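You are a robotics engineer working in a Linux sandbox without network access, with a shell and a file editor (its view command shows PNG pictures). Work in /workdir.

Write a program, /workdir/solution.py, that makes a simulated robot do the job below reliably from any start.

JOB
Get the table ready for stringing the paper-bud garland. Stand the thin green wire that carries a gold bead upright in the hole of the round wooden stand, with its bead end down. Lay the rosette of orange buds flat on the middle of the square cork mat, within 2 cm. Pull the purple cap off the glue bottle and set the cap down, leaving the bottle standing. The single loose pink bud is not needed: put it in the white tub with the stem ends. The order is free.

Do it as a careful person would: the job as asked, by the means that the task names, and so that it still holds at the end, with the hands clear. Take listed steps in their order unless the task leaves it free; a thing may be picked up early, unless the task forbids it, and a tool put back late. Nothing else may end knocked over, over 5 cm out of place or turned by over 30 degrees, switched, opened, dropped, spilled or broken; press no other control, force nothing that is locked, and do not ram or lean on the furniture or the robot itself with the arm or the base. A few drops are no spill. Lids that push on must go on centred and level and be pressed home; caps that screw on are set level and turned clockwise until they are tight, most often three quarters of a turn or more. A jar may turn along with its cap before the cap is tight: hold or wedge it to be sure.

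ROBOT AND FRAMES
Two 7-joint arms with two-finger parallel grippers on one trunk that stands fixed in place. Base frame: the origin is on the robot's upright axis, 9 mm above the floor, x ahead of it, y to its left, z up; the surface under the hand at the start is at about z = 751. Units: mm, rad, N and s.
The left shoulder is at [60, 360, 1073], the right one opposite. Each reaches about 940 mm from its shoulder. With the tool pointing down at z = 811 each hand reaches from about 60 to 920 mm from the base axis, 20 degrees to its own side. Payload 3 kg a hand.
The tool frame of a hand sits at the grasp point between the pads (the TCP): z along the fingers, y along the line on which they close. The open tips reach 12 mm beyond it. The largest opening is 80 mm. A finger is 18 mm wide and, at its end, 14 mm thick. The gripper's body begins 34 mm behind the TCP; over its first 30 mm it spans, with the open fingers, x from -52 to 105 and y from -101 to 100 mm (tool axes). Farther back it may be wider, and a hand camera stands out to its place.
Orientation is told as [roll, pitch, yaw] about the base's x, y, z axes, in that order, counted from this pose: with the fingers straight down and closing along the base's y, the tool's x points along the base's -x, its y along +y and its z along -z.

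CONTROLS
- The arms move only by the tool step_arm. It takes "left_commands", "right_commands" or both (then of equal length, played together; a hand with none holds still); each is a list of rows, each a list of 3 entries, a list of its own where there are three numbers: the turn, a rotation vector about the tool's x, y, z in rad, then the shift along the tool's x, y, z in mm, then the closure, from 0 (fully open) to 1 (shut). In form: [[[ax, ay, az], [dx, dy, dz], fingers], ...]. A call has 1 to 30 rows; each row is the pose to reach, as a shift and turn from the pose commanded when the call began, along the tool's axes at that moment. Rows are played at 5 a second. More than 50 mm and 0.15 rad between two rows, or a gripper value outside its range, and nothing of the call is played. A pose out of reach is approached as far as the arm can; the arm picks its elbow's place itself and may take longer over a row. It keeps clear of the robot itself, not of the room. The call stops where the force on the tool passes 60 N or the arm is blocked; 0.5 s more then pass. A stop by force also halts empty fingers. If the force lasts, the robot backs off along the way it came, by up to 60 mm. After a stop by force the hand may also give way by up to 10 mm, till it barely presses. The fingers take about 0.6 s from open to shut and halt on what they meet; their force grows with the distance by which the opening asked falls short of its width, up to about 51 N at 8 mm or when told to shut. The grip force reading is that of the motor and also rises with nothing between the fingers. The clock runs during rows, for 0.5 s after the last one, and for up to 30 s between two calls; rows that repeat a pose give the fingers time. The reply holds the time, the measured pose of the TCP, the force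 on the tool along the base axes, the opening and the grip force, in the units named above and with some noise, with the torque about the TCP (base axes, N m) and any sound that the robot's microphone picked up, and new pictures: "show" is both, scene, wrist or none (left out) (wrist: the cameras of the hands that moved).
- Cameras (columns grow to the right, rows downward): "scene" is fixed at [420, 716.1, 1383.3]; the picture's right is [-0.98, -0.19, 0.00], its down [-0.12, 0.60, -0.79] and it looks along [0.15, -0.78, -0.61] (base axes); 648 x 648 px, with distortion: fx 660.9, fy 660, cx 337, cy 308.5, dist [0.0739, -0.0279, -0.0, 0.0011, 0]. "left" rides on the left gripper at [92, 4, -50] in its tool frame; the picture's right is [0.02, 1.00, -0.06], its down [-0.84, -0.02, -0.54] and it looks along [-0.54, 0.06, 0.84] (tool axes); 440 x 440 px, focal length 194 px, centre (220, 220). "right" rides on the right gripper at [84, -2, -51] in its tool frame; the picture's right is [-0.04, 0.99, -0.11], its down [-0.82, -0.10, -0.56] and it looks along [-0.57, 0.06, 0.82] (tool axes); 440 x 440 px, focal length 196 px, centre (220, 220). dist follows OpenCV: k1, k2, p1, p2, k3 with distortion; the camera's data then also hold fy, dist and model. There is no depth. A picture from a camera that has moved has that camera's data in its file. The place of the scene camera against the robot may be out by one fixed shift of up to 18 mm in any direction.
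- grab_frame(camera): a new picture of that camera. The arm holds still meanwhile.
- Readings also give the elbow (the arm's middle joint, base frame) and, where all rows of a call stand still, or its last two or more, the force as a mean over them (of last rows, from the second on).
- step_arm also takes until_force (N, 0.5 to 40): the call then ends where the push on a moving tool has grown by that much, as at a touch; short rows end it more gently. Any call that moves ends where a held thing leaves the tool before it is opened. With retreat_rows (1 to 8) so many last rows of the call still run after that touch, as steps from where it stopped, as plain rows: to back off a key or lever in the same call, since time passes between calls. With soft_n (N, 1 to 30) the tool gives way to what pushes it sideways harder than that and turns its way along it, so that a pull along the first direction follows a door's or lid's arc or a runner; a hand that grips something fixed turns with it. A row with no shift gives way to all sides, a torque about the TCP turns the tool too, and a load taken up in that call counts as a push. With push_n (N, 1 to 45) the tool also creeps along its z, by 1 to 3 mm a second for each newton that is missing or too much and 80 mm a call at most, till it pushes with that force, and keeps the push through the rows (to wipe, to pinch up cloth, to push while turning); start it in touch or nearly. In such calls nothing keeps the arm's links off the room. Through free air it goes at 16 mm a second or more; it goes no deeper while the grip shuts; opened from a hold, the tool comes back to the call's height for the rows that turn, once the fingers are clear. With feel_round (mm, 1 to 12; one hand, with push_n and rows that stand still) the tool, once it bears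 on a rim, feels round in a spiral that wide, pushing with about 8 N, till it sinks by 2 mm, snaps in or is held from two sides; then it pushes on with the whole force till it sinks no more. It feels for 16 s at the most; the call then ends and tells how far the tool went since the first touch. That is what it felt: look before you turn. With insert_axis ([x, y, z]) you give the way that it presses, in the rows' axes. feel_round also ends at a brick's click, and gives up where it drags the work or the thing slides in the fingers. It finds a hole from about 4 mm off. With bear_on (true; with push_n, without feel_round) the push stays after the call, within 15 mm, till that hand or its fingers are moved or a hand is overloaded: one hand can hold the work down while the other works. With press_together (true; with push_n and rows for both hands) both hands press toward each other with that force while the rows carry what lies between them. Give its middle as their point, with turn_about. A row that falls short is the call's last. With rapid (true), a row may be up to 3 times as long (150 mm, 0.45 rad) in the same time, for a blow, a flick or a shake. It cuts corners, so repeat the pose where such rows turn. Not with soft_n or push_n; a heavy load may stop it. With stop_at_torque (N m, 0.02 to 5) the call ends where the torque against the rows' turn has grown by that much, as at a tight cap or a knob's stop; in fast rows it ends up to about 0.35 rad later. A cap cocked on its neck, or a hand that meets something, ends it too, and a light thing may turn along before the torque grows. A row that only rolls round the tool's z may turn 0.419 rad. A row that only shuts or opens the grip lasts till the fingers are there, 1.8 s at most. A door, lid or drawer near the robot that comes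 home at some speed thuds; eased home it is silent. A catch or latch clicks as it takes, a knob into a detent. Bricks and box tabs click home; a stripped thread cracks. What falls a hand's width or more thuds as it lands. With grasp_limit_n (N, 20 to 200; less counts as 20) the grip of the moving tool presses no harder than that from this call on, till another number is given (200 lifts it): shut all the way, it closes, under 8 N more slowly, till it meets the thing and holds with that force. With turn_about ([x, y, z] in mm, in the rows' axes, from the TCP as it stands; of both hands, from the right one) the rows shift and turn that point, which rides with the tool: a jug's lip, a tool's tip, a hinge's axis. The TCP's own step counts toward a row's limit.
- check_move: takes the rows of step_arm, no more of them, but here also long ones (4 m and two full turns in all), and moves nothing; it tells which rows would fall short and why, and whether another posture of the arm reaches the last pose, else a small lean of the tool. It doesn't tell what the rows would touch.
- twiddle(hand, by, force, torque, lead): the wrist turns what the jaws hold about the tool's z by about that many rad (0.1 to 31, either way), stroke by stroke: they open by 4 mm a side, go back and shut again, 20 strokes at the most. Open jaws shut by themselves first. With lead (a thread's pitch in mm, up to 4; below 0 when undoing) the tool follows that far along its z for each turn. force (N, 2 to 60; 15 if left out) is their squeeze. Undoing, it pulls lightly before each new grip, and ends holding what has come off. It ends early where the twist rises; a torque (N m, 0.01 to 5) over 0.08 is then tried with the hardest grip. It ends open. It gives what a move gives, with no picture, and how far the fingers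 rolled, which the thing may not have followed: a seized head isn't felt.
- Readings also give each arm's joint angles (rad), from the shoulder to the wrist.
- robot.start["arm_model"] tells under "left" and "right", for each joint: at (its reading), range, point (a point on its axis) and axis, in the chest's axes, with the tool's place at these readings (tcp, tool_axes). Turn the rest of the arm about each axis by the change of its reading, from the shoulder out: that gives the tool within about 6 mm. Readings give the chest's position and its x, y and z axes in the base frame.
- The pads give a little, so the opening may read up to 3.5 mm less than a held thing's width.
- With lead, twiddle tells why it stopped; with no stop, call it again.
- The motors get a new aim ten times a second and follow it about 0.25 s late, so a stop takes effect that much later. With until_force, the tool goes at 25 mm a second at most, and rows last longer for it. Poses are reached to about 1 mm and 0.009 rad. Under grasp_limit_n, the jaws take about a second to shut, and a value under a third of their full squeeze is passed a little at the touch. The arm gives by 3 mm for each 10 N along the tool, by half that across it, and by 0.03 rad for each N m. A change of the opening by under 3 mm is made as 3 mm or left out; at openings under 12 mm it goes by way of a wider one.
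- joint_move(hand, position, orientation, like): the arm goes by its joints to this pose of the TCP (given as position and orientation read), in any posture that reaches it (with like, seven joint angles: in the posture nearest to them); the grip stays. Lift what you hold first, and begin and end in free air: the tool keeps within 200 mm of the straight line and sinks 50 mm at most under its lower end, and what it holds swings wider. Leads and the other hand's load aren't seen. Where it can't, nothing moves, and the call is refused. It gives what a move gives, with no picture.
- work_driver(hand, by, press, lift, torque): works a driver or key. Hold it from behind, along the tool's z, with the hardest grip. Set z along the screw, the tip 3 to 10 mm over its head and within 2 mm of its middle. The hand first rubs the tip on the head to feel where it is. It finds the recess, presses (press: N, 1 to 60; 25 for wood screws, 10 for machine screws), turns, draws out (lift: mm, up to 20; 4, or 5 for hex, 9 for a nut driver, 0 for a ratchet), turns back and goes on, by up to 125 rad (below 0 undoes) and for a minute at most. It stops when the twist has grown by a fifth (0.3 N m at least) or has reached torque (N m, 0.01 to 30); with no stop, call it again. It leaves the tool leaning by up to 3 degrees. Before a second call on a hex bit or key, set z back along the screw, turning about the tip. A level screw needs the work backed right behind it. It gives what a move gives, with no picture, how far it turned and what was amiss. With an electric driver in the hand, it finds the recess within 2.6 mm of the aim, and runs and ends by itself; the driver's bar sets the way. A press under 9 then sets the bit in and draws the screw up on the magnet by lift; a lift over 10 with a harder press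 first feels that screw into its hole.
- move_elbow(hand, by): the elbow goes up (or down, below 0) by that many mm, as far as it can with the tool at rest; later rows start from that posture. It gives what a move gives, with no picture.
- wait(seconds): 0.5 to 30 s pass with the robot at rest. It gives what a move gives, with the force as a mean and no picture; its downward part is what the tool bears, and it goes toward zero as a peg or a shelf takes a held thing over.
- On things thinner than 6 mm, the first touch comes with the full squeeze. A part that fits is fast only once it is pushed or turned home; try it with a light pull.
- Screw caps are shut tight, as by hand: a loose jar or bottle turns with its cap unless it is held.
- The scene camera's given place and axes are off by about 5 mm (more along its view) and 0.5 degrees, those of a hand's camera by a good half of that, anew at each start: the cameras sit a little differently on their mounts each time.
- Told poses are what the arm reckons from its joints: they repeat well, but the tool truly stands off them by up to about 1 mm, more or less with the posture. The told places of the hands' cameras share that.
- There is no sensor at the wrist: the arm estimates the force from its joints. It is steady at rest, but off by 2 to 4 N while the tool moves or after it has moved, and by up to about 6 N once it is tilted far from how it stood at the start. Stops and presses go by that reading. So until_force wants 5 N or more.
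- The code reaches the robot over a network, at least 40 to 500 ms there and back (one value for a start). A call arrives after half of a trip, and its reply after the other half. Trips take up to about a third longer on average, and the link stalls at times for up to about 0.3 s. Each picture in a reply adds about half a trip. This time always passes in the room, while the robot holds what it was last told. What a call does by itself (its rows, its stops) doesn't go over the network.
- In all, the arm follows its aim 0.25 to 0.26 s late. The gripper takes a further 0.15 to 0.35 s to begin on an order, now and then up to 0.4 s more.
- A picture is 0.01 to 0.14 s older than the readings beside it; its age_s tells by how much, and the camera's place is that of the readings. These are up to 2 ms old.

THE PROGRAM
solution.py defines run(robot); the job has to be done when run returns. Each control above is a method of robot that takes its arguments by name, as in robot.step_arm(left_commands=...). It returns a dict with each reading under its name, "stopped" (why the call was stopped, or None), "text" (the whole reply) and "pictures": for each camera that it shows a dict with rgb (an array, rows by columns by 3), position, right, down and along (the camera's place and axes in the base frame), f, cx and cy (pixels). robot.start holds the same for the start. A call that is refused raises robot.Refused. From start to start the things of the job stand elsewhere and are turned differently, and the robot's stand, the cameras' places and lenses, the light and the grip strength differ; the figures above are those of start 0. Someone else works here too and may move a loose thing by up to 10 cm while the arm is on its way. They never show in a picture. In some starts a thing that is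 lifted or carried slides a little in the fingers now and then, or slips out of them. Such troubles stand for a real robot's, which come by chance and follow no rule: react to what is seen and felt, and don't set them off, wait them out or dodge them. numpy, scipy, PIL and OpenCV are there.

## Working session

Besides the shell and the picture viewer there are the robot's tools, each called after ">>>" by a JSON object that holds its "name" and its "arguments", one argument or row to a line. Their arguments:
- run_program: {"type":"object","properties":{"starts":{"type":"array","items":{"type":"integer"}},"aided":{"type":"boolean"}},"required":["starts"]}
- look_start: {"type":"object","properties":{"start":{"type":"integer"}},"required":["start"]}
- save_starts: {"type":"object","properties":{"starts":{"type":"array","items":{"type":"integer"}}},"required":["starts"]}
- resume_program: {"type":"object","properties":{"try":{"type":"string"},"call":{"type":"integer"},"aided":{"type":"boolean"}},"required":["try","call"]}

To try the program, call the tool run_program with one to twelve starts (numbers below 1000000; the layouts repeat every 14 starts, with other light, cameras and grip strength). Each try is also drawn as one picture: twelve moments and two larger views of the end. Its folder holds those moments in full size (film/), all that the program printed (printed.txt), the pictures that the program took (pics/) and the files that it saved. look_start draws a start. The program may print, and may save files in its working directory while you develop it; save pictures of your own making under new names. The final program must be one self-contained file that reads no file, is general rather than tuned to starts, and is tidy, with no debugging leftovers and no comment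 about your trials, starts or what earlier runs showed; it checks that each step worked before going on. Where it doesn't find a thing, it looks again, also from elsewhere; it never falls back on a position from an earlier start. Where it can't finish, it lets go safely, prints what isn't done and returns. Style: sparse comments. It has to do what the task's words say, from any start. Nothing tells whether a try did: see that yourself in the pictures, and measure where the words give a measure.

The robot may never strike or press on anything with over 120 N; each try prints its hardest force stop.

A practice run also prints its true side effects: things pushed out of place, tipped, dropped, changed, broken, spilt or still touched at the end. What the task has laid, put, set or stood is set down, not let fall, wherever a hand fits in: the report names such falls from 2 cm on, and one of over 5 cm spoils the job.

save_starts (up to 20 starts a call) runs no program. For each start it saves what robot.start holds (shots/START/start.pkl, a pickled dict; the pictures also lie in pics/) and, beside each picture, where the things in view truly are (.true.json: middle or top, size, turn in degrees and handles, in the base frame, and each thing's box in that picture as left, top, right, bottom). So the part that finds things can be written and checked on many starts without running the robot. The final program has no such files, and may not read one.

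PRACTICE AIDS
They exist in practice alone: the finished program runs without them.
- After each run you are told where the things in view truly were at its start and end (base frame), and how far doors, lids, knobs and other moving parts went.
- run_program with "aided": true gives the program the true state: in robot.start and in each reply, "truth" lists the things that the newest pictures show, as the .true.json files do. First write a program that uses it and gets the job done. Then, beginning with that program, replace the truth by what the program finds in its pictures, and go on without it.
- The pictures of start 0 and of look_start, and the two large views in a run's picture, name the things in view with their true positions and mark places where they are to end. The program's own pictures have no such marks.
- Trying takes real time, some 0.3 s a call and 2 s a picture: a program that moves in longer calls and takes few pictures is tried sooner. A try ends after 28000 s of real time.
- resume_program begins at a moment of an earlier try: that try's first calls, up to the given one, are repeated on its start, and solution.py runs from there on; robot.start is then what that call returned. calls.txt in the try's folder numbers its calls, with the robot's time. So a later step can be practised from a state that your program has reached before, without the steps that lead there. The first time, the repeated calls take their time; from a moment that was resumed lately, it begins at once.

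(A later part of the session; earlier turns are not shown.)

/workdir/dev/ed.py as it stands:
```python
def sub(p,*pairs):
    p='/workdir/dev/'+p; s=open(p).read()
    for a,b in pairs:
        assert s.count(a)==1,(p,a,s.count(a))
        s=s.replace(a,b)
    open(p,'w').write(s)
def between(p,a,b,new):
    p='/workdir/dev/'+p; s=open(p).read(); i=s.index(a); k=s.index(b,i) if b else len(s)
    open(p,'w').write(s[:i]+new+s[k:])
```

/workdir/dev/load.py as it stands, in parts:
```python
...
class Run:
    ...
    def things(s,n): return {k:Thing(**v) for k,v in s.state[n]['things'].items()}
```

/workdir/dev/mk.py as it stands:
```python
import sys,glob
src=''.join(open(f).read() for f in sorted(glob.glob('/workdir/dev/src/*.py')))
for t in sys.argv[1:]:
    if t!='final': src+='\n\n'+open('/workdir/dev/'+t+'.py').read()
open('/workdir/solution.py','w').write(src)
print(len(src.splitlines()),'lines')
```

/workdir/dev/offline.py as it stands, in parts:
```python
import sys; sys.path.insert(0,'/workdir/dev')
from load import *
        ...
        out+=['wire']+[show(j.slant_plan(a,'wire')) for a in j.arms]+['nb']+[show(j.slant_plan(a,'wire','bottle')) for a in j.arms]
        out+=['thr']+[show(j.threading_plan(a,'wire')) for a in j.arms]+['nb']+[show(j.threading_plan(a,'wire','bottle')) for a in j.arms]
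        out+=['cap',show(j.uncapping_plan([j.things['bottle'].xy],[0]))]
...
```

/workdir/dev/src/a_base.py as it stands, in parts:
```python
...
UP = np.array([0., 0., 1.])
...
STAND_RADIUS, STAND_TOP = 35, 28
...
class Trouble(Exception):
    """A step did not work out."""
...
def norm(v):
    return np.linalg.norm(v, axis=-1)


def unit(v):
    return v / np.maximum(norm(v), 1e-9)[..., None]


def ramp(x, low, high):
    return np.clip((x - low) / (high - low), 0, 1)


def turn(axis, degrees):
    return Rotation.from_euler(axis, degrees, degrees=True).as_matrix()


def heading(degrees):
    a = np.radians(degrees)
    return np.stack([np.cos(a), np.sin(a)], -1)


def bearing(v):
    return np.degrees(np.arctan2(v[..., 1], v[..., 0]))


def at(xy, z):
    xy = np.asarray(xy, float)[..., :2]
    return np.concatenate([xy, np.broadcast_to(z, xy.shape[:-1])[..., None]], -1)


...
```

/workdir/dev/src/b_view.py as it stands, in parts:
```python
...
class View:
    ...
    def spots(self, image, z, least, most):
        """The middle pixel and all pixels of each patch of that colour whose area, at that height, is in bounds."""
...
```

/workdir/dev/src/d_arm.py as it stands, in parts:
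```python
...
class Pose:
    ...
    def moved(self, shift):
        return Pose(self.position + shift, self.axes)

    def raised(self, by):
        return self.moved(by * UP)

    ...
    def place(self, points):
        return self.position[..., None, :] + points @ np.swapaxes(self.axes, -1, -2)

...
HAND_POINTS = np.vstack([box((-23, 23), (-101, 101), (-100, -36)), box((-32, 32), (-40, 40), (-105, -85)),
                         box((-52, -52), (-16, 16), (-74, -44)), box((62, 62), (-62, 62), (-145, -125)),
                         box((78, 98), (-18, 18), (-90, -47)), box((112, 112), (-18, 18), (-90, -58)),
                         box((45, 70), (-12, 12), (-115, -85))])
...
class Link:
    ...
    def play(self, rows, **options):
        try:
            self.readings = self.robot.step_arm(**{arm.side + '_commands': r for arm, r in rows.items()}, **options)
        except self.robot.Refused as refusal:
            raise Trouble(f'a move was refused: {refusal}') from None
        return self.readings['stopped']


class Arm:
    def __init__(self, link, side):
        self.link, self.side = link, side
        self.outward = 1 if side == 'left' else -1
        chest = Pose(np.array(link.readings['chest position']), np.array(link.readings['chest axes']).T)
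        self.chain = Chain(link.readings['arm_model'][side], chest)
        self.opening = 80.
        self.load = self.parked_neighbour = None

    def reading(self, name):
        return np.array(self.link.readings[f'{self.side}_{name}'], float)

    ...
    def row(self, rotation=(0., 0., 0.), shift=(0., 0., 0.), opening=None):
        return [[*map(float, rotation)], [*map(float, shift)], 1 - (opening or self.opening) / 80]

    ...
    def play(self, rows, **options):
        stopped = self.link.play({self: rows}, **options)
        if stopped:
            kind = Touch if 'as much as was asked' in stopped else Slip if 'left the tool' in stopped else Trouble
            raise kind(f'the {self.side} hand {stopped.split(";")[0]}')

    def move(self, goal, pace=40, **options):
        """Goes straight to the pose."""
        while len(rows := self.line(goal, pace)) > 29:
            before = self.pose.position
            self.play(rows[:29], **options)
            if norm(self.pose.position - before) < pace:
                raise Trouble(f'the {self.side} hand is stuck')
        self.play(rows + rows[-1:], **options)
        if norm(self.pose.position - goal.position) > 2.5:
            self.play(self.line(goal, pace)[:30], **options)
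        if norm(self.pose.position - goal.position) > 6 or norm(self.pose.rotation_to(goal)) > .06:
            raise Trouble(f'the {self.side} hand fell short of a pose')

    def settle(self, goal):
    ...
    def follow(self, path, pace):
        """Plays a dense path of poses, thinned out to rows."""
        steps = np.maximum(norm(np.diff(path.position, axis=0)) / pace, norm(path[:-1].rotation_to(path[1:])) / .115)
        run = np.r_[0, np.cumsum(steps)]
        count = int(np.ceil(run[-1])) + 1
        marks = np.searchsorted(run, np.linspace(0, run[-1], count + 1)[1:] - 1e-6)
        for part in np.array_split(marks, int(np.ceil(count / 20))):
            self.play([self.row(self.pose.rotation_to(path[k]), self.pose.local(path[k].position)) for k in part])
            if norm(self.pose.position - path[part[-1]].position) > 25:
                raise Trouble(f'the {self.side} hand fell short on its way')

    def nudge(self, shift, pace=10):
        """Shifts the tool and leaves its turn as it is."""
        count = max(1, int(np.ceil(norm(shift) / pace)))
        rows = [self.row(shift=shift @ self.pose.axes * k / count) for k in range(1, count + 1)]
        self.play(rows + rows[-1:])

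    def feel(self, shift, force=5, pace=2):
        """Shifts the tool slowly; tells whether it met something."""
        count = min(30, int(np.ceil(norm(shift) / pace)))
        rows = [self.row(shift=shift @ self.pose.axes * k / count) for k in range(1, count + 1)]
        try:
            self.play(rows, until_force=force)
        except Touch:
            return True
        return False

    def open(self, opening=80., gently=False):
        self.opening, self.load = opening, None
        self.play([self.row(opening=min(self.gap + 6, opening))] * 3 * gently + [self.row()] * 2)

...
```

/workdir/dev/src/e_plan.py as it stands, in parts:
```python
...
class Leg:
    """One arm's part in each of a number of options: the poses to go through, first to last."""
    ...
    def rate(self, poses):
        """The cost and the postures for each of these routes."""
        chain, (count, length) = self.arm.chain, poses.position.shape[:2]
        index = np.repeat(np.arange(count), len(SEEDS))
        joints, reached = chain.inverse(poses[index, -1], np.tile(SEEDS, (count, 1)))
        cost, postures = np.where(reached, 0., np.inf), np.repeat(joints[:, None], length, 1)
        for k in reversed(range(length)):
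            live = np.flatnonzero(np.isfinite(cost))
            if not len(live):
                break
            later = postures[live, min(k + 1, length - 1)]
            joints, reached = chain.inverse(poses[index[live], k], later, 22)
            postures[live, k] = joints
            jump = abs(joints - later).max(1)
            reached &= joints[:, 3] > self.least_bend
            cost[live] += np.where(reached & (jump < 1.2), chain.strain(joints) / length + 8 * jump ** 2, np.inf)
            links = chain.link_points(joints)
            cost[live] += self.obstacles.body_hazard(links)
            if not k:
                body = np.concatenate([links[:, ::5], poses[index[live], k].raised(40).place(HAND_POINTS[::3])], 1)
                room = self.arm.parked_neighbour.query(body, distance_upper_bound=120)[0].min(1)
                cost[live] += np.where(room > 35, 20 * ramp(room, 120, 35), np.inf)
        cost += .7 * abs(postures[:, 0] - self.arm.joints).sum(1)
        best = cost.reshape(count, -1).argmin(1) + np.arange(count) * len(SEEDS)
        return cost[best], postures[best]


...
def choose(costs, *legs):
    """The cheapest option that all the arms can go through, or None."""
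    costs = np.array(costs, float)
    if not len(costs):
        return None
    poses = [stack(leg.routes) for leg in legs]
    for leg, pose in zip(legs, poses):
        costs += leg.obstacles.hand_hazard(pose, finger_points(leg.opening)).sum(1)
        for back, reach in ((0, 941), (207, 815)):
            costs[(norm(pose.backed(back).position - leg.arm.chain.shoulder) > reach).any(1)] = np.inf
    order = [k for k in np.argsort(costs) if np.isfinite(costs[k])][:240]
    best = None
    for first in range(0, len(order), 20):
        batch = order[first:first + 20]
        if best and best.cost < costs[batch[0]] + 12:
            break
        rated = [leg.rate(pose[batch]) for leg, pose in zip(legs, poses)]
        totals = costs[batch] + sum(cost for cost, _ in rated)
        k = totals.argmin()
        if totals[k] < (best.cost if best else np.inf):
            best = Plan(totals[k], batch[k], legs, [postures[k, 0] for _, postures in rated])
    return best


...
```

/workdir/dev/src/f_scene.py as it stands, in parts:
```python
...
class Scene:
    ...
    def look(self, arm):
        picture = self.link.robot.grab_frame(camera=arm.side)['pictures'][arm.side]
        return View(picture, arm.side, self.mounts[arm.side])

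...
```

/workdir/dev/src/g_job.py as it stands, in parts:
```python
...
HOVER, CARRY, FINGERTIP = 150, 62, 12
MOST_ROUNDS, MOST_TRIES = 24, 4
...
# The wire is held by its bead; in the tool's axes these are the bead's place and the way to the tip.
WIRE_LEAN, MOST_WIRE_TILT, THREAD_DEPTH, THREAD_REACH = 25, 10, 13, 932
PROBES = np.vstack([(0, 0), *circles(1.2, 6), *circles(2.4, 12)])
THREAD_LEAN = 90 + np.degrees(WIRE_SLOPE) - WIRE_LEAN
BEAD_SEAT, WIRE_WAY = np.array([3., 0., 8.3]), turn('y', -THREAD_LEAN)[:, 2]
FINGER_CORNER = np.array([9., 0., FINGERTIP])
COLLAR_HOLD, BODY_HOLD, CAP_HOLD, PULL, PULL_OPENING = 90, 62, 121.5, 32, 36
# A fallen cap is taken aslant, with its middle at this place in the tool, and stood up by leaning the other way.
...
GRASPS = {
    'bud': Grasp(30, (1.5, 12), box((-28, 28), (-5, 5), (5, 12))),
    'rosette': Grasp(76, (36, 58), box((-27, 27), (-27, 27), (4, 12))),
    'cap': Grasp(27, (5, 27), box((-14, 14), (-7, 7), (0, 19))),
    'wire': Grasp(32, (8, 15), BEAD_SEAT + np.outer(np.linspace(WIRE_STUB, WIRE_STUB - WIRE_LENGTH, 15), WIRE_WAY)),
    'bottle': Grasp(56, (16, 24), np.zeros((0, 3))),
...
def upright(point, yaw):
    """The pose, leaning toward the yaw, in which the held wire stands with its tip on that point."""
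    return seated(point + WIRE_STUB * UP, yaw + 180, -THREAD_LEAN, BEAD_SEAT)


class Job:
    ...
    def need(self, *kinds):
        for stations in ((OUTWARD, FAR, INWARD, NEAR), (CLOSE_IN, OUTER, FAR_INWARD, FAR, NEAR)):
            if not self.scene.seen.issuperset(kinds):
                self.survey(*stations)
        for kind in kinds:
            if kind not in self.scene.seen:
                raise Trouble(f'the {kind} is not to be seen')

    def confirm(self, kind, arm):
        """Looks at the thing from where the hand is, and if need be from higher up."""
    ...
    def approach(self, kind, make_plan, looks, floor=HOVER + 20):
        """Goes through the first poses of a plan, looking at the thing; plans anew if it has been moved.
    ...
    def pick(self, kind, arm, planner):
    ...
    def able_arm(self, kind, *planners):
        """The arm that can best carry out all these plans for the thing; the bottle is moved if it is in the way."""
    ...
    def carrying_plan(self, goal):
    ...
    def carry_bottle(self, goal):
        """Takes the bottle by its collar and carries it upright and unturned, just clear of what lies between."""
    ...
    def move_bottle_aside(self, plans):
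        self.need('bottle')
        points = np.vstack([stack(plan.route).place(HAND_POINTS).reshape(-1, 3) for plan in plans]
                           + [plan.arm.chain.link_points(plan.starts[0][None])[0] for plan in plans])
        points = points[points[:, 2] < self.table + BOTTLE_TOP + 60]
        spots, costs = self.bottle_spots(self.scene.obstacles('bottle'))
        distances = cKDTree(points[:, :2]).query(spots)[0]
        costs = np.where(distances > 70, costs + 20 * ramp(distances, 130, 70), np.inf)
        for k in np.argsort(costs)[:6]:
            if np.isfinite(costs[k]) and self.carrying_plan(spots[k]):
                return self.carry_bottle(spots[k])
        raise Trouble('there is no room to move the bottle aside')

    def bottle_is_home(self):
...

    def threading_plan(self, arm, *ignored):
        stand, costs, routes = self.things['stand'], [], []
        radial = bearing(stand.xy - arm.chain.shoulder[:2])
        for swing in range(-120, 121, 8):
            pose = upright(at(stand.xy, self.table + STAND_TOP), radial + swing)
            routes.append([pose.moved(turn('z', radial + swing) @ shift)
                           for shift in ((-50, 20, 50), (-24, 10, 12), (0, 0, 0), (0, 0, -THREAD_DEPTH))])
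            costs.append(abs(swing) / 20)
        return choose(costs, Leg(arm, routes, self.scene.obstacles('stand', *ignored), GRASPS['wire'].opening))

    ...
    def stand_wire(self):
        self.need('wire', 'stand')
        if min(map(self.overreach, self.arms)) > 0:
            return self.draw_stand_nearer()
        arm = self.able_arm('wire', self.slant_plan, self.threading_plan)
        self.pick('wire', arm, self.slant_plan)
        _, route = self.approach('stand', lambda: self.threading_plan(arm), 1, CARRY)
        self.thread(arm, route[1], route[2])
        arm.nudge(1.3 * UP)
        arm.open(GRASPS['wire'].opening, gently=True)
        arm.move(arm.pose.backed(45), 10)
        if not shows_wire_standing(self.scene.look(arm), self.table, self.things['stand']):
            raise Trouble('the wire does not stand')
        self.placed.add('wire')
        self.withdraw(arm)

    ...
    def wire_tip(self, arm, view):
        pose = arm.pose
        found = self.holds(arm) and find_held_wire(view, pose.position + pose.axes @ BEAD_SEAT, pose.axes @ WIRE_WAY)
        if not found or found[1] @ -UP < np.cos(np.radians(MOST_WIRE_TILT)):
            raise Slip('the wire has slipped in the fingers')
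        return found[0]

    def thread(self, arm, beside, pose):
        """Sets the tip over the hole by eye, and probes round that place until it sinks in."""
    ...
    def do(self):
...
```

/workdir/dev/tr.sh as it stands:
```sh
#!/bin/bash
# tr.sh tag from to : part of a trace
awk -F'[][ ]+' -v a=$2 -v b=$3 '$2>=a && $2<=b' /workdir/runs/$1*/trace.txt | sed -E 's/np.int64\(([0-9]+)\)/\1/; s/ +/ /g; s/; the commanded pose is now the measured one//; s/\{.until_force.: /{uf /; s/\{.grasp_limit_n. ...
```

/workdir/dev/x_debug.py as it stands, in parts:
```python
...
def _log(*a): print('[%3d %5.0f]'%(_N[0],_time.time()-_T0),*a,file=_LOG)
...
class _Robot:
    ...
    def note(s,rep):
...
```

```bash
cd /workdir; cat > /tmp/e.py <<'EOF'
import sys; sys.path.insert(0,'/workdir/dev')
from ed import *
between('src/g_job.py',"    def threading_plan(self","        self.thread(arm, route[1], route[2])",'''    def threading_plan(self, arm, *ignored, short=0.):
        """The held wire goes upright into the hole, or onto the stand that far short of it."""
        stand, costs, routes = self.things['stand'], [], []
        radial = bearing(stand.xy - arm.chain.shoulder[:2])
        shifts = ((-50, 20, 50), (-24, 10, 12), (0, 0, 0), (-STROKE, 0, 0) if short else (0, 0, -THREAD_DEPTH))
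        for swing in range(-120, 121, 8):
            pose = upright(at(stand.xy - short * heading(radial), self.table + STAND_TOP), radial + swing)
            routes.append([pose.moved(turn('z', radial + swing) @ shift) for shift in shifts])
            costs.append(abs(swing) / 20 + short)
        obstacles = self.scene.obstacles('stand', *ignored)
        return choose(costs, Leg(arm, routes, obstacles, GRASPS['wire'].opening, least_bend=.55))

    def overreach(self, arm):
        return norm(at(self.things['stand'].xy, self.table + STAND_TOP) - arm.chain.shoulder) - THREAD_REACH

    def drawing_plan(self, arm, *ignored):
        return self.threading_plan(arm, *ignored, short=np.clip(self.overreach(arm) - 8, 8, 28))

    def standing_plan(self, arm, *ignored):
        return (self.drawing_plan if self.overreach(arm) > 0 else self.threading_plan)(arm, *ignored)

    def draw_stand_nearer(self, arm):
        """Slides the stand a little way by a light push of the wire's tip on its top."""
        _, route = self.approach('stand', lambda: self.drawing_plan(arm), 1, CARRY)
        arm.move(route[2].raised(8), 15)
        self.wire_tip(arm, self.scene.look(arm))
        idle = arm.reading('contact_force')[2]
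        if not arm.feel(-14 * UP):
            raise Trouble('the tip of the wire did not meet the stand')
        back = unit(at(arm.chain.shoulder[:2] - self.things['stand'].xy, 0.))
        arm.drag(back * np.clip(self.overreach(arm) + 5, 5, STROKE), max(idle + 3, 1))
        arm.nudge(10 * UP)

    def stand_wire(self):
        self.need('wire', 'stand')
        arm = self.able_arm('wire', self.slant_plan, self.standing_plan)
        self.pick('wire', arm, self.slant_plan)
        for _ in range(MOST_STROKES):
            if self.overreach(arm) > 0:
                self.draw_stand_nearer(arm)
        _, route = self.approach('stand', lambda: self.threading_plan(arm), 1, CARRY)
''')
sub('src/g_job.py',
("FINGER_CORNER = np.array([9., 0., FINGERTIP])\n",""),
("THREAD_REACH = 25, 10, 13, 932\n","THREAD_REACH = 25, 10, 13, 938\nSTROKE, MOST_STROKES = 15, 4\n"),
("""        arm.nudge(10 * UP)

    def stand_wire""","""        arm.nudge(10 * UP)
        arm.move(route[0].moved(stroke), 20)
        self.confirm('stand', arm)

    def stand_wire"""),
("""        arm.drag(back * np.clip(self.overreach(arm) + 5, 5, STROKE), max(idle + 3, 1))
""","""        stroke = back * np.clip(self.overreach(arm) + 5, 5, STROKE)
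        arm.drag(stroke, max(idle + 3, 1))
"""))
sub('src/d_arm.py',
("force=5, pace=2):","force=5, pace=1):"),
("    def open(self, opening=80.","""    def drag(self, shift, push):
        \"\"\"Shifts the tool while it bears down with that force.\"\"\"
        shares = np.r_[0, 0, np.linspace(0, 1, int(norm(shift) / 1.5) + 2)]
        self.play([self.row(shift=share * shift @ self.pose.axes) for share in shares],
                  push_n=float(push), insert_axis=[*map(float, -UP @ self.pose.axes)])

    def open(self, opening=80."""),
("""        self.load = self.parked_neighbour = None
""","""        self.load = self.parked_neighbour = None
        self.missed = []
"""),
("""                raise Trouble(f'the {self.side} hand is stuck')
""","""                self.miss(goal)
"""),
("""            raise Trouble(f'the {self.side} hand fell short of a pose')
""","""            self.miss(goal)

    def miss(self, goal):
        self.missed.append(goal)
        raise Trouble(f'the {self.side} hand fell short of a pose')
"""),
("""                raise Trouble(f'the {self.side} hand fell short on its way')
""","""                self.miss(path[-1])
"""))
sub('src/e_plan.py',
("""            if not k:
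                body = np.concatenate([links[:, ::5], poses[index[live], k].raised(40).place(HAND_POINTS[::3])], 1)
                room = self.arm.parked_neighbour.query(body, distance_upper_bound=120)[0].min(1)
                cost[live] += np.where(room > 35, 20 * ramp(room, 120, 35), np.inf)
""","""            body = np.concatenate([links[:, ::5], poses[index[live], k].raised(40).place(HAND_POINTS[::3])], 1)
            room = self.arm.parked_neighbour.query(body, distance_upper_bound=120)[0].min(1)
            cost[live] += np.where(room > 35, 20 * ramp(room, 120, 35), np.inf)
"""),
("""        for back, reach in ((0, 941)""","""        for missed in leg.arm.missed:
            alike = ramp((pose.axes * missed.axes).sum((2, 3)), 2, 3)
            costs += 40 * (alike * ramp(norm(pose.position - missed.position), 100, 0)).max(1)
        for back, reach in ((0, 941)"""))
sub('src/g_job.py',
("""        for k in np.argsort(costs)[:6]:
            if np.isfinite(costs[k]) and self.carrying_plan(spots[k]):
                return self.carry_bottle(spots[k])
        raise Trouble('there is no room to move the bottle aside')
""","""        totals = {k: costs[k] + plan.cost for k in np.argsort(costs)[:8]
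                  if np.isfinite(costs[k]) and (plan := self.carrying_plan(spots[k]))}
        if not totals:
            raise Trouble('there is no room to move the bottle aside')
        self.carry_bottle(spots[min(totals, key=totals.get)])
"""))
EOF
python /tmp/e.py
cat > dev/x_wire.py <<'EOF'
def run(robot):
    r=_Robot(robot); r.note(robot.start); j=Job(r); _JOB.append(j)
    for k in ('bud','rosette','cap','bottle'): j.failures[k]=MOST_TRIES
    j.failures['wire']=2
    try: j.do()
    finally:
        _log('table',j.table,j.scene.mounts); _pickle.dump(_PICS,open('state.pkl','wb')); _pickle.dump(_GROUNDS,open('ground.pkl','wb'))
EOF
sed -i 's/j.threading_plan(/j.standing_plan(/g' dev/offline.py; python dev/offline.py; python dev/mk.py x_debug x_wire
```

```text
 0 bud l    3    -   ros l   14 r   13 mat l    8 r    8 wire l   16 r   15 nb l   16 r   15 thr    -      -   nb    -   r   30 cap    -  
 1 bud l   18    -   ros l   13 r   12 mat l    8 r    8 wire l   20 r   18 nb l   20 r   18 thr l   12 r   13 nb l   12 r   13 cap    -  
 2 bud l   11    -   ros l    8 r    7 mat l    8 r    7 wire l   14 r   15 nb l   14 r   15 thr    -      -   nb    -   r   23 cap    -  
 3 bud l   13    -   ros l   20 r   20 mat l    9 r    9 wire l   17 r   16 nb l   17 r   16 thr l   12 r   16 nb l   12 r   13 cap l   22
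 4 bud l    6    -   ros l   10 r    9 mat l    7 r    7 wire l   15 r   15 nb l   15 r   15 thr l   30 r   45 nb l   30 r   44 cap l   22
 5 bud l    5    -   ros l   11 r   11 mat l    6 r    7 wire l   18 r   16 nb l   18 r   16 thr l   15 r   16 nb l   12 r   13 cap l   24
 6 bud l    8 r   57 ros l   15 r   14 mat l    7 r    7 wire l   18 r   16 nb l   18 r   16 thr l   12 r    8 nb l   12 r    8 cap    -  
 7 bud l   12 r   18 ros l   19 r   18 mat l    9 r   10 wire l   24 r   26 nb l   24 r   26 thr l   11 r   11 nb l   11 r   11 cap l   23
 8 bud l   22 r   60 ros l   17 r   16 mat l    9 r    8 wire l   24 r   24 nb l   24 r   24 thr l   16 r   44 nb l   16 r   44 cap l   28
 9 bud l    5    -   ros l   12 r   11 mat l    9 r    8 wire    -      -   nb l   18 r   20 thr l   14 r   12 nb l   14 r   11 cap r   25
10 bud l    6 r   30 ros l   30 r   31 mat l    7 r    7 wire l   14 r   13 nb l   14 r   13 thr l   23    -   nb l   23    -   cap l   17
11 bud l    7    -   ros l   14 r   14 mat l    8 r    9 wire l   20 r   18 nb l   20 r   18 thr l   13    -   nb l   13    -   cap r   24
12 bud l   21    -   ros l   11 r   11 mat l    5 r    6 wire l   13 r   13 nb l   13 r   13 thr l    9 r   20 nb l    9 r   20 cap    -  
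13 bud l    9 r   51 ros l   51 r   44 mat l   12 r   10 wire l   28 r   29 nb l   28 r   29 thr l   18 r   11 nb l   18 r   11 cap    -  
1795 lines
```

>>> {"name": "run_program", "arguments": {
  "starts": [4,10,46,28],
  "aided": true
}}

```text
start 4: the program ran to its end; ended at 123 s after 77 calls; force stops 0; side effects: none; picture: runs/040_start4/film.png
truly, at the start (base frame, mm): garland wire middle [486.0, 52.0, 770.0], turned -86.0 degrees; wire stand middle [915.0, 20.0, 780.0], turned -117.0 degrees; bud rosette middle [449.0, -54.0, 770.0], turned 6.0 degrees; cork mat top [690.0, -24.0, 772.0], turned -98.0 degrees; glue bottle middle [643.0, -230.0, 828.0], turned 83.0 degrees; dyed paper bud middle [601.0, 242.0, 769.0], turned -126.0 degrees; white tub middle [713.0, 152.0, 782.0], turned -90.0 degrees; glue cap middle [643.0, -230.0, 882.0], turned 83.0 degrees; awl middle [661.0, -370.0, 774.0], turned -88.0 degrees; bud rosette middle [864.0, -265.0, 774.0], turned -71.0 degrees; bud rosette middle [860.0, -199.0, 774.0], turned -88.0 degrees; cork mat middle [690.0, -24.0, 769.0], turned -95.0 degrees; medium-stemmed paper bud middle [762.0, 302.0, 774.0], turned 62.0 degrees; steel tray middle [891.0, -231.0, 773.0], turned -88.0 degrees; long-stemmed paper bud middle [782.0, 287.0, 774.0], turned -12.0 degrees; medium-stemmed paper bud middle [786.0, 294.0, 774.0], turned -32.0 degrees
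truly, at the end (base frame, mm): garland wire middle [889.0, 32.0, 841.0], turned 45.0 degrees; wire stand middle [888.0, 32.0, 780.0], turned -118.0 degrees; bud rosette middle [449.0, -54.0, 770.0], turned 6.0 degrees; cork mat top [690.0, -24.0, 772.0], turned -98.0 degrees; glue bottle middle [643.0, -230.0, 828.0], turned 83.0 degrees; dyed paper bud middle [601.0, 242.0, 769.0], turned -126.0 degrees; white tub middle [713.0, 152.0, 782.0], turned -90.0 degrees; glue cap middle [643.0, -230.0, 882.0], turned 83.0 degrees; awl middle [661.0, -370.0, 774.0], turned -88.0 degrees; steel dish middle [663.0, 506.0, 780.0], turned -88.0 degrees
truly, parts that move: desk fan vanes turns from 0 (shut) to 180 (open) degrees: 0 at the start, 0 to 0 on the way, 0 at the end
[77] Not done: put the pink bud in the tub; lay the rosette on the mat; take the cap off the bottle.

start 10: the program ran to its end; ended at 165 s after 87 calls; force stops 0; side effects: none; picture: runs/040_start10/film.png
truly, at the start (base frame, mm): garland wire middle [479.0, 90.0, 772.0], turned -83.0 degrees; wire stand middle [938.0, 143.0, 782.0], turned 125.0 degrees; bud rosette middle [586.0, 7.0, 772.0], turned 89.0 degrees; cork mat top [687.0, 11.0, 774.0], turned -99.0 degrees; glue bottle middle [612.0, -124.0, 830.0], turned -11.0 degrees; dyed paper bud middle [568.0, 226.0, 771.0], turned 120.0 degrees; white tub middle [709.0, 190.0, 784.0], turned -74.0 degrees; glue cap middle [612.0, -124.0, 884.0], turned -11.0 degrees; awl middle [657.0, -317.0, 775.0], turned -86.0 degrees; cork mat middle [687.0, 11.0, 771.0], turned -96.0 degrees; medium-stemmed paper bud middle [735.0, 359.0, 776.0], turned 64.0 degrees; long-stemmed paper bud middle [756.0, 344.0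, 775.0], turned -11.0 degrees; medium-stemmed paper bud middle [759.0, 350.0, 776.0], turned -30.0 degrees; medium-stemmed paper bud middle [748.0, 405.0, 776.0], turned -66.0 degrees; medium-stemmed paper bud middle [742.0, 431.0, 776.0], turned -36.0 degrees; short-stemmed paper bud middle [781.0, 307.0, 776.0], turned -104.0 degrees
truly, at the end (base frame, mm): garland wire middle [938.0, 143.0, 843.0], turned 51.0 degrees; wire stand middle [938.0, 143.0, 782.0], turned 125.0 degrees; bud rosette middle [586.0, 7.0, 772.0], turned 89.0 degrees; cork mat top [687.0, 11.0, 774.0], turned -99.0 degrees; glue bottle middle [612.0, -124.0, 830.0], turned -11.0 degrees; dyed paper bud middle [568.0, 226.0, 771.0], turned 120.0 degrees; white tub middle [709.0, 190.0, 784.0], turned -74.0 degrees; steel dish middle [630.0, 559.0, 782.0], turned -86.0 degrees; glue cap middle [612.0, -124.0, 884.0], turned -11.0 degrees; awl middle [657.0, -317.0, 775.0], turned -86.0 degrees
truly, parts that move: desk fan vanes turns from 0 (shut) to 180 (open) degrees: 0 at the start, 0 to 0 on the way, 0 at the end
[87] Not done: put the pink bud in the tub; lay the rosette on the mat; take the cap off the bottle.

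start 46: the program ran to its end; ended at 173 s after 97 calls; force stops 0; side effects: none; picture: runs/040_start46/film.png
truly, at the start (base frame, mm): garland wire middle [486.0, 53.0, 770.0], turned -86.0 degrees; wire stand middle [915.0, 20.0, 780.0], turned -117.0 degrees; bud rosette middle [449.0, -54.0, 770.0], turned 6.0 degrees; cork mat top [690.0, -24.0, 772.0], turned -98.0 degrees; glue bottle middle [643.0, -230.0, 828.0], turned 83.0 degrees; dyed paper bud middle [601.0, 242.0, 769.0], turned -126.0 degrees; white tub middle [713.0, 152.0, 782.0], turned -90.0 degrees; glue cap middle [643.0, -230.0, 882.0], turned 83.0 degrees; awl middle [661.0, -370.0, 774.0], turned -88.0 degrees; stem end middle [729.0, 154.0, 768.0], turned -7.0 degrees; steel dish middle [663.0, 506.0, 780.0], turned -88.0 degrees; white card disc middle [740.0, 59.0, 767.0], turned -71.0 degrees; white card disc middle [782.0, 90.0, 767.0], turned -88.0 degrees; black plate middle [855.0, 333.0, 777.0], turned -88.0 degrees; cork mat middle [690.0, -24.0, 769.0], turned -95.0 degrees; bud rosette middle [864.0, -265.0, 774.0], turned -71.0 degrees
truly, at the end (base frame, mm): garland wire middle [485.0, 52.0, 771.0], turned -86.0 degrees; wire stand middle [896.0, 19.0, 780.0], turned -118.0 degrees; bud rosette middle [449.0, -54.0, 770.0], turned 6.0 degrees; cork mat top [690.0, -24.0, 772.0], turned -98.0 degrees; glue bottle middle [643.0, -230.0, 828.0], turned 83.0 degrees; dyed paper bud middle [601.0, 242.0, 769.0], turned -126.0 degrees; white tub middle [713.0, 152.0, 782.0], turned -90.0 degrees; glue cap middle [643.0, -230.0, 882.0], turned 83.0 degrees; steel dish middle [663.0, 506.0, 780.0], turned -88.0 degrees; awl middle [661.0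, -370.0, 774.0], turned -88.0 degrees
truly, parts that move: desk fan vanes turns from 0 (shut) to 180 (open) degrees: 0 at the start, 0 to 0 on the way, 0 at the end
[39] Could not stand the wire in its hole: the wire has slipped in the fingers.
[81] Could not stand the wire in its hole: the wire has slipped in the fingers.
[97] Not done: put the pink bud in the tub; lay the rosette on the mat; take the cap off the bottle; stand the wire in its hole.

start 28: the program ran to its end; ended at 329 s after 163 calls; force stops 0; side effects: glue was pushed out of place; picture: runs/040_start28/film.png
truly, at the start (base frame, mm): garland wire middle [477.0, 67.0, 755.0], turned -72.0 degrees; wire stand middle [920.0, -62.0, 765.0], turned 115.0 degrees; bud rosette middle [568.0, -70.0, 755.0], turned -78.0 degrees; cork mat top [670.0, -25.0, 757.0], turned -91.0 degrees; glue bottle middle [809.0, -97.0, 813.0], turned 62.0 degrees; dyed paper bud middle [493.0, 314.0, 754.0], turned -68.0 degrees; white tub middle [713.0, 153.0, 767.0], turned -98.0 degrees; awl middle [618.0, -356.0, 758.0], turned -92.0 degrees; glue cap middle [809.0, -97.0, 867.0], turned 62.0 degrees; cork mat middle [670.0, -25.0, 754.0], turned -88.0 degrees; medium-stemmed paper bud middle [769.0, 307.0, 759.0], turned 57.0 degrees; white card disc middle [744.0, 71.0, 751.0], turned -99.0 degrees; long-stemmed paper bud middle [788.0, 290.0, 758.0], turned -17.0 degrees; white card disc middle [754.0, 64.0, 752.0], turned -65.0 degrees; medium-stemmed paper bud middle [792.0, 297.0, 759.0], turned -37.0 degrees; white card disc middle [776.0, 83.0, 751.0], turned -99.0 degrees
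truly, at the end (base frame, mm): garland wire middle [474.0, 71.0, 755.0], turned -74.0 degrees; wire stand middle [920.0, -62.0, 765.0], turned 115.0 degrees; bud rosette middle [568.0, -70.0, 755.0], turned -78.0 degrees; cork mat top [670.0, -25.0, 757.0], turned -91.0 degrees; glue bottle middle [501.0, -180.0, 813.0], turned 62.0 degrees; dyed paper bud middle [493.0, 314.0, 754.0], turned -68.0 degrees; white tub middle [713.0, 153.0, 767.0], turned -98.0 degrees; glue cap middle [501.0, -180.0, 867.0], turned 62.0 degrees; awl middle [618.0, -356.0, 758.0], turned -92.0 degrees; steel dish middle [686.0, 518.0, 764.0], turned -92.0 degrees
truly, parts that move: desk fan vanes turns from 0 (shut) to 180 (open) degrees: 0 at the start, 0 to 0 on the way, 0 at the end
[78] Could not stand the wire in its hole: the stand is out of reach.
[145] Could not stand the wire in its hole: the stand is out of reach.
[163] Not done: put the pink bud in the tub; lay the rosette on the mat; take the cap off the bottle; stand the wire in its hole; put the bottle back.
```

```bash
cd /workdir; for s in 4 10 46 28; do echo == $s; dev/tr.sh 040_start$s/ 0 200 250 2>/dev/null | head -0; sed -E 's/ +/ /g; s/, .insert_axis.: \[[^]]*\]//' runs/040_start$s/trace.txt | grep -B3 -A2 push_n | grep -v "holds\|grab_f" | cut -c1-150 | head -24; done
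```

```text
== 4
[ 30 62] l 14 {'until_force': 5} [895.2 31.2 822.5] gap 11.3 16.1 F [ 3.7 -0.7 -1. ] q [-0. 1.6 1.1 0.8 0.3 0.1 1.6] TOUCH
[ 30 62] truth wire [901.0, 25.0, 864.0] 44.0 1 inhand [41.6 0.1 -8. ]
[ 31 67] l 14 {'push_n': 1.5} [881.3 37.3 822.6] gap 11.3 16.2 F [ 3.6 -1. 2.3] q [-0.1 1.6 1.1 1. 0.3 -0. 1.5] 
[ 31 67] truth wire [887.0, 31.0, 864.0] 44.0 1 inhand [41.5 0.2 -7.9]
[ 31 67] truth stand [905.0, 25.0, 780.0] -118.0 0 
--
[ 40 82] l 14 {'until_force': 5} [892.4 34.9 822.4] gap 11.3 15.7 F [ 2.9 -0.1 -1. ] q [-0. 1.6 1.1 0.9 0.4 0. 1.5] TOUCH
[ 40 82] truth wire [898.0, 29.0, 864.0] 44.0 0 inhand [41.6 0.1 -8.1]
[ 40 82] truth stand [906.0, 25.0, 780.0] -118.0 0 
[ 41 87] l 13 {'push_n': 1.6} [878.5 40.1 822.5] gap 11.3 16.3 F [ 3. -1.4 0.3] q [-0.1 1.6 1.1 1. 0.4 -0. 1.4] 
[ 41 87] truth wire [884.0, 34.0, 864.0] 45.0 0 inhand [41.6 0.3 -7.9]
[ 41 87] truth stand [893.0, 30.0, 780.0] -118.0 0 
--
[ 50 102] l 14 {'until_force': 5} [880.5 38.6 822.6] gap 11.3 15.9 F [ 2. -0.6 -0.3] q [-0.1 1.6 1.1 1. 0.5 -0. 1.4] TOUCH
[ 50 102] truth wire [886.0, 32.0, 864.0] 44.0 1 inhand [41.5 0.8 -7.8]
[ 51 105] l 7 {'push_n': 2.0} [874.5 40.7 822.7] gap 11.3 16.1 F [ 3.1 -1.2 2.4] q [-0.1 1.6 1.1 1. 0.5 -0. 1.3] 
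[ 51 105] truth wire [881.0, 34.0, 864.0] 44.0 1 inhand [41.7 0.1 -7.1]
[ 51 105] truth stand [888.0, 32.0, 780.0] -118.0 0 
== 10
[ 30 71] l 14 {'until_force': 5} [922.5 149.1 824.6] gap 11.0 44.9 F [-0.5 2.4 1.9] q [-0.2 1.6 1.1 0.9 0.2 -0.2 1.8] TOUCH
[ 30 71] truth wire [930.0, 145.0, 866.0] 59.0 0 inhand [41.5 -0.1 -7.9]
[ 31 75] l 12 {'push_n': 4.5} [911. 152. 824.6] gap 11.0 45.2 F [1.1 2.5 5.7] q [-0.2 1.6 1.1 1.1 0.1 -0.2 1.7] 
[ 31 75] truth wire [919.0, 148.0, 866.0] 59.0 0 inhand [41.7 -0.7 -7.4]
[ 32 77] l 2 [910.2 152.8 831.4] gap 11.0 45.4 F [-1.3 1.9 0.1] q [-0.3 1.6 1.1 1.1 0.2 -0.2 1.7] 
--
[ 40 94] l 14 {'until_force': 5} [921.6 149.5 824.5] gap 11.0 44.9 F [-2.4 2.3 1. ] q [-0.2 1.6 1.1 0.9 0.4 -0.2 1.5] TOUCH
[ 40 94] truth wire [929.0, 146.0, 866.0] 59.0 0 inhand [41.5 -0.8 -8.3]
[ 41 98] l 12 {'push_n': 2.2} [909.6 153. 824.6] gap 11.0 44.7 F [-0.1 1.7 1.1] q [-0.3 1.6 1.2 1. 0.4 -0.2 1.4] 
[ 41 98] truth wire [918.0, 149.0, 866.0] 59.0 0 inhand [41.8 -0.8 -7.3]
[ 42 100] l 2 [908.8 152.3 833.9] gap 11.0 44.9 F [-1.2 1.3 0.1] q [-0.3 1.6 1.2 1.1 0.4 -0.2 1.4] 
--
[ 50 117] l 14 {'until_force': 5} [922.4 149.7 824.6] gap 11.0 45.1 F [-1.5 2.2 1. ] q [-0.2 1.6 1.1 0.9 0.5 -0.1 1.4] TOUCH
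[ 50 117] truth wire [930.0, 146.0, 866.0] 59.0 0 inhand [41.5 -0.5 -7.9]
[ 51 122] l 12 {'push_n': 3.9} [910.6 151.8 824.6] gap 11.0 44.9 F [-0.2 1. 4.6] q [-0.2 1.6 1.2 1. 0.5 -0.2 1.3] 
[ 51 122] truth wire [918.0, 148.0, 866.0] 59.0 0 inhand [41.5 -0.4 -7.9]
[ 52 124] l 2 [909.8 152.6 832.6] gap 11.0 45.3 F [-1.7 1.5 0.1] q [-0.3 1.6 1.2 1. 0.5 -0.2 1.3] 
--
[ 60 143] l 14 {'until_force': 5} [920.8 148.9 824.7] gap 11.0 44.6 F [-1.2 1. 0.3] q [-0.2 1.6 1.1 0.9 0.6 -0.1 1.3] TOUCH
[ 60 143] truth wire [929.0, 145.0, 866.0] 59.0 0 inhand [41.6 -0.7 -7.3]
[ 61 147] l 11 {'push_n': 3.2} [910.2 152.9 824.8] gap 11.0 45.3 F [0.5 1.4 5.6] q [-0.2 1.6 1.2 1. 0.6 -0.2 1.2] 
[ 61 147] truth wire [918.0, 149.0, 866.0] 59.0 0 inhand [41.4 -0.6 -7.4]
[ 62 149] l 2 [909.3 152.3 832.6] gap 11.0 44.2 F [-0.9 2.2 -0.1] q [-0.2 1.6 1.2 1. 0.6 -0.2 1.2] 
== 46
[ 30 65] l 14 {'until_force': 5} [893.7 33.6 821.2] gap 11.3 18.7 F [-1.6 1. 0. ] q [-0.1 1.6 1.1 0.9 0.2 0. 1.6] TOUCH
[ 30 65] truth wire [901.0, 26.0, 864.0] 40.0 2 inhand [43.6 0.1 -6.5]
[ 31 70] l 14 {'push_n': 3.1} [879.7 38.9 820.2] gap 11.3 18.5 F [-0.2 1.8 2.9] q [-0.1 1.6 1.1 1. 0.2 -0. 1.6] 
[ 31 70] truth wire [880.0, 36.0, 863.0] 40.0 10 inhand [ 40.5 1.8 -14. ]
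[ 31 70] truth stand [906.0, 22.0, 780.0] -117.0 0 
--
[ 72 156] r 14 {'until_force': 5} [879.9 4.9 821.8] gap 11.7 18.6 F [1.2 3.6 2.9] q [0. 1.6 1.1 0.8 0.3 0.1 1.6] TOUCH
[ 72 156] truth wire [885.0, 12.0, 864.0] 129.0 0 inhand [42.4 -0.9 -7.9]
[ 73 160] r 13 {'push_n': 3.0} [865.7 -1.7 821.3] gap 11.7 18.2 F [2.7 3.3 3.5] q [-0.1 1.6 1.1 1. 0.3 -0. 1.5] 
[ 73 160] truth wire [869.0, 3.0, 864.0] 129.0 5 inhand [ 41.7 -0.7 -10.8]
[ 73 160] truth stand [896.0, 19.0, 780.0] -118.0 0 
== 28
[ 44 103] r 14 {'until_force': 5} [901.3 -71. 806.2] gap 11.0 34.7 F [ 2.3 2.1 -0.7] q [-0. 1.7 1.1 0.8 0.2 -0.1 1.7] TOUCH
[ 44 103] truth wire [909.0, -66.0, 849.0] 125.0 1 inhand [43. 0.4 -8. ]
[ 45 108] r 14 {'push_n': 2.8} [886.8 -75.8 806.3] gap 11.0 35.2 F [3.2 1.9 2.1] q [-0.1 1.6 1.2 1. 0.2 -0.2 1.6] 
[ 45 108] truth wire [894.0, -71.0, 849.0] 125.0 1 inhand [42.8 0.3 -8.4]
[ 46 110] r 2 [886.6 -75.7 813.8] gap 11.0 35.3 F [ 2.3 0.9 -1.5] q [-0.2 1.6 1.1 1. 0.2 -0.2 1.6] 
--
[ 54 128] r 14 {'until_force': 5} [903.3 -70.5 806.2] gap 11.0 34.8 F [1.1 0.8 0.4] q [-0. 1.7 1.1 0.8 0.4 -0.1 1.5] TOUCH
[ 54 128] truth wire [911.0, -66.0, 849.0] 125.0 0 inhand [43. 0.8 -8. ]
[ 55 133] r 14 {'push_n': 2.7} [889. -75.3 806.3] gap 11.0 35.3 F [1.8 2.1 5.1] q [-0.1 1.7 1.2 1. 0.3 -0.2 1.4] 
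[ 55 133] truth wire [897.0, -71.0, 849.0] 125.0 1 inhand [43. 1.1 -7.7]
[ 56 135] r 2 [888.3 -75.8 814.4] gap 11.0 35.1 F [2. 1.5 0.1] q [-0.1 1.6 1.2 1. 0.4 -0.2 1.5] 
--
[ 64 153] r 14 {'until_force': 5} [903.3 -69.9 806.6] gap 11.0 35.0 F [1. 1.1 0.9] q [ 0. 1.6 1.1 0.7 0.6 -0.1 1.3] TOUCH
[ 64 153] truth wire [911.0, -65.0, 849.0] 126.0 1 inhand [42.7 0.5 -7.7]
[ 65 158] r 14 {'push_n': 2.1} [888.8 -75.4 806.3] gap 11.0 35.3 F [2.7 1.5 2.3] q [-0.1 1.6 1.2 0.9 0.6 -0.2 1.2] 
[ 65 158] truth wire [896.0, -70.0, 849.0] 126.0 1 inhand [42.9 -0.1 -7.9]
[ 66 159] r 2 [889. -75.8 815.2] gap 11.0 34.8 F [ 0.9 2.1 -1.7] q [-0.1 1.6 1.2 1. 0.6 -0.2 1.2] 
--
[ 74 174] r 14 {'until_force': 5} [903.2 -69.8 806.5] gap 11.0 34.7 F [ 1.7 1.9 -1.3] q [ 0. 1.6 1.1 0.7 0.6 -0.1 1.3] TOUCH
[ 74 174] truth wire [911.0, -65.0, 849.0] 126.0 0 inhand [42.8 0.5 -7.6]
[ 75 179] r 13 {'push_n': 1.5} [888.8 -74.5 806.2] gap 11.0 34.9 F [2.4 2.4 1.2] q [-0.1 1.7 1.3 0.9 0.6 -0.2 1.2] 
[ 75 179] truth wire [896.0, -70.0, 849.0] 125.0 0 inhand [42.8 0.4 -8.3]
[ 76 181] r 2 [889. -75.1 814.7] gap 11.0 34.6 F [ 1.5 2. -0.9] q [-0.1 1.6 1.2 0.9 0.6 -0.2 1.2] 
--
```

```bash
cd /workdir; ls runs | sed -n '1,80p' | tr '\n' ' '; for r in runs/02[4-6]*; do echo "== $r"; head -8 $r/printed.txt | cut -c1-200; grep -h -B2 -A2 push_n $r/trace.txt | sed -E 's/ +/ /g' | cut -c1-220 | head -12; done
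```

```text
002_start0 003_start4 004_start4 005_start10 006_start0 006_start1 006_start2 006_start3 006_start5 006_start6 006_start7 007_start11 007_start12 007_start13 007_start18 007_start24 007_start8 007_start9 008_start0 008_start12 008_start18 009_start4 010_start4 011_start4 011_start5 011_start7 011_start9 012_start9 013_start9 014_start9 015_start9 016_start9 017_start5 017_start9 018_start5 018_start9 019_start5 019_start9 020_start5 020_start9 021_start9 022_start9 023_start9 024_start9 025_start4 026_start10 026_start4 027_start10 027_start4 028_start0 028_start13 028_start2 028_start9 029_start4 030_start0 030_start1 030_start18 030_start3 030_start5 030_start6 030_start7 030_start8 031_start1 032_start6 033_start6 034_start0 034_start10 034_start11 034_start12 034_start3 034_start5 034_start7 035_start14 035_start15 035_start16 035_start20 035_start22 035_start23 035_start27 035_start32 == runs/024_start9
the right hand stopped in row 1 (right hand): the force on the tool passed its limit at 60 N (t
(74, 35, 1, 1.2) dz 0.8 0.7 gap 0.8 0.8 4 moved [ 0.  0. 20.] tilt 93
(74, 35, 1, 1.0) dz 1.2 2.3 gap 0.0 0.0 37 moved [-2. -2.  0.] tilt 93
(74, 35, 1, 1.2) dz 0.8 2.0 gap 0.0 0.0 30 moved [-1. -5.  0.] tilt 93
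(74, 35, 1, 1.0) dz 1.0 2.3 gap 0.0 0.0 32 moved [-5. -1.  0.] tilt 93
(74, 35, 1, 0.85) dz 1.1 2.3 gap 0.0 0.0 33 moved [-3. -1.  0.] tilt 93
(74, 0, 1, 1.2) dz 0.9 0.8 gap 0.0 0.0 32 moved [10. -1. 11.] tilt 78
(74, 0, 1, 1.0) dz 1.2 1.2 gap 0.0 0.0 33 moved [19.  3. 11.] tilt 79
== runs/025_start4
None 4: 5.0/0 3: 4.0/0 2.4: 1.9/0 2: 1.9/0 1.6: 1.7/0 1.2: 0.0/17 0.9: 0.0/18 0.6: 0.0/17 0.3: 0.0/18
20 4: 4.0/0 3: 2.1/0 2.4: 2.1/0 2: 2.1/0 1.6: 2.1/0 1.2: 0.0/18 0.9: 0.0/17 0.6: 0.0/17 0.3: 0.0/17
200 4: 4.0/0 3: 2.1/0 2.4: 2.1/0 2: 2.1/0 1.6: 2.1/0 1.2: 0.0/18 0.9: 0.0/17 0.6: 0.0/17 0.3: 0.0/17
ramp 2: 4.0/0 1.2: 0.0/17 0.6: 0.0/17
left -25 950.0 left hand would fall short: row 1 (row 1: the arm is stretched; short by 10.0 mm and 0.052 rad; no clear posture reaches the last pose from here)
left 25 950.0 left hand would fall short: row 1 (row 1: the arm is stretched; short by 11.0 mm and 0.07 rad; no clear posture reaches the last pose from here)
right -25 965.0 right hand would fall short: row 1 (row 1: the arm is stretched; short by 27.0 mm and 0.175 rad; no clear posture reaches the last pose from here)
right 25 965.0 right hand would fall short: row 1 (row 1: the arm is stretched; short by 27.0 mm and 0.14 rad; no clear posture reaches the last pose from here)
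== runs/026_start10
Traceback (most recent call last):
  File "solution.py", line 1580, in run
    try: j.do()
         ~~~~^^
== runs/026_start4
Traceback (most recent call last):
  File "solution.py", line 1580, in run
    try: j.do()
         ~~~~^^
```

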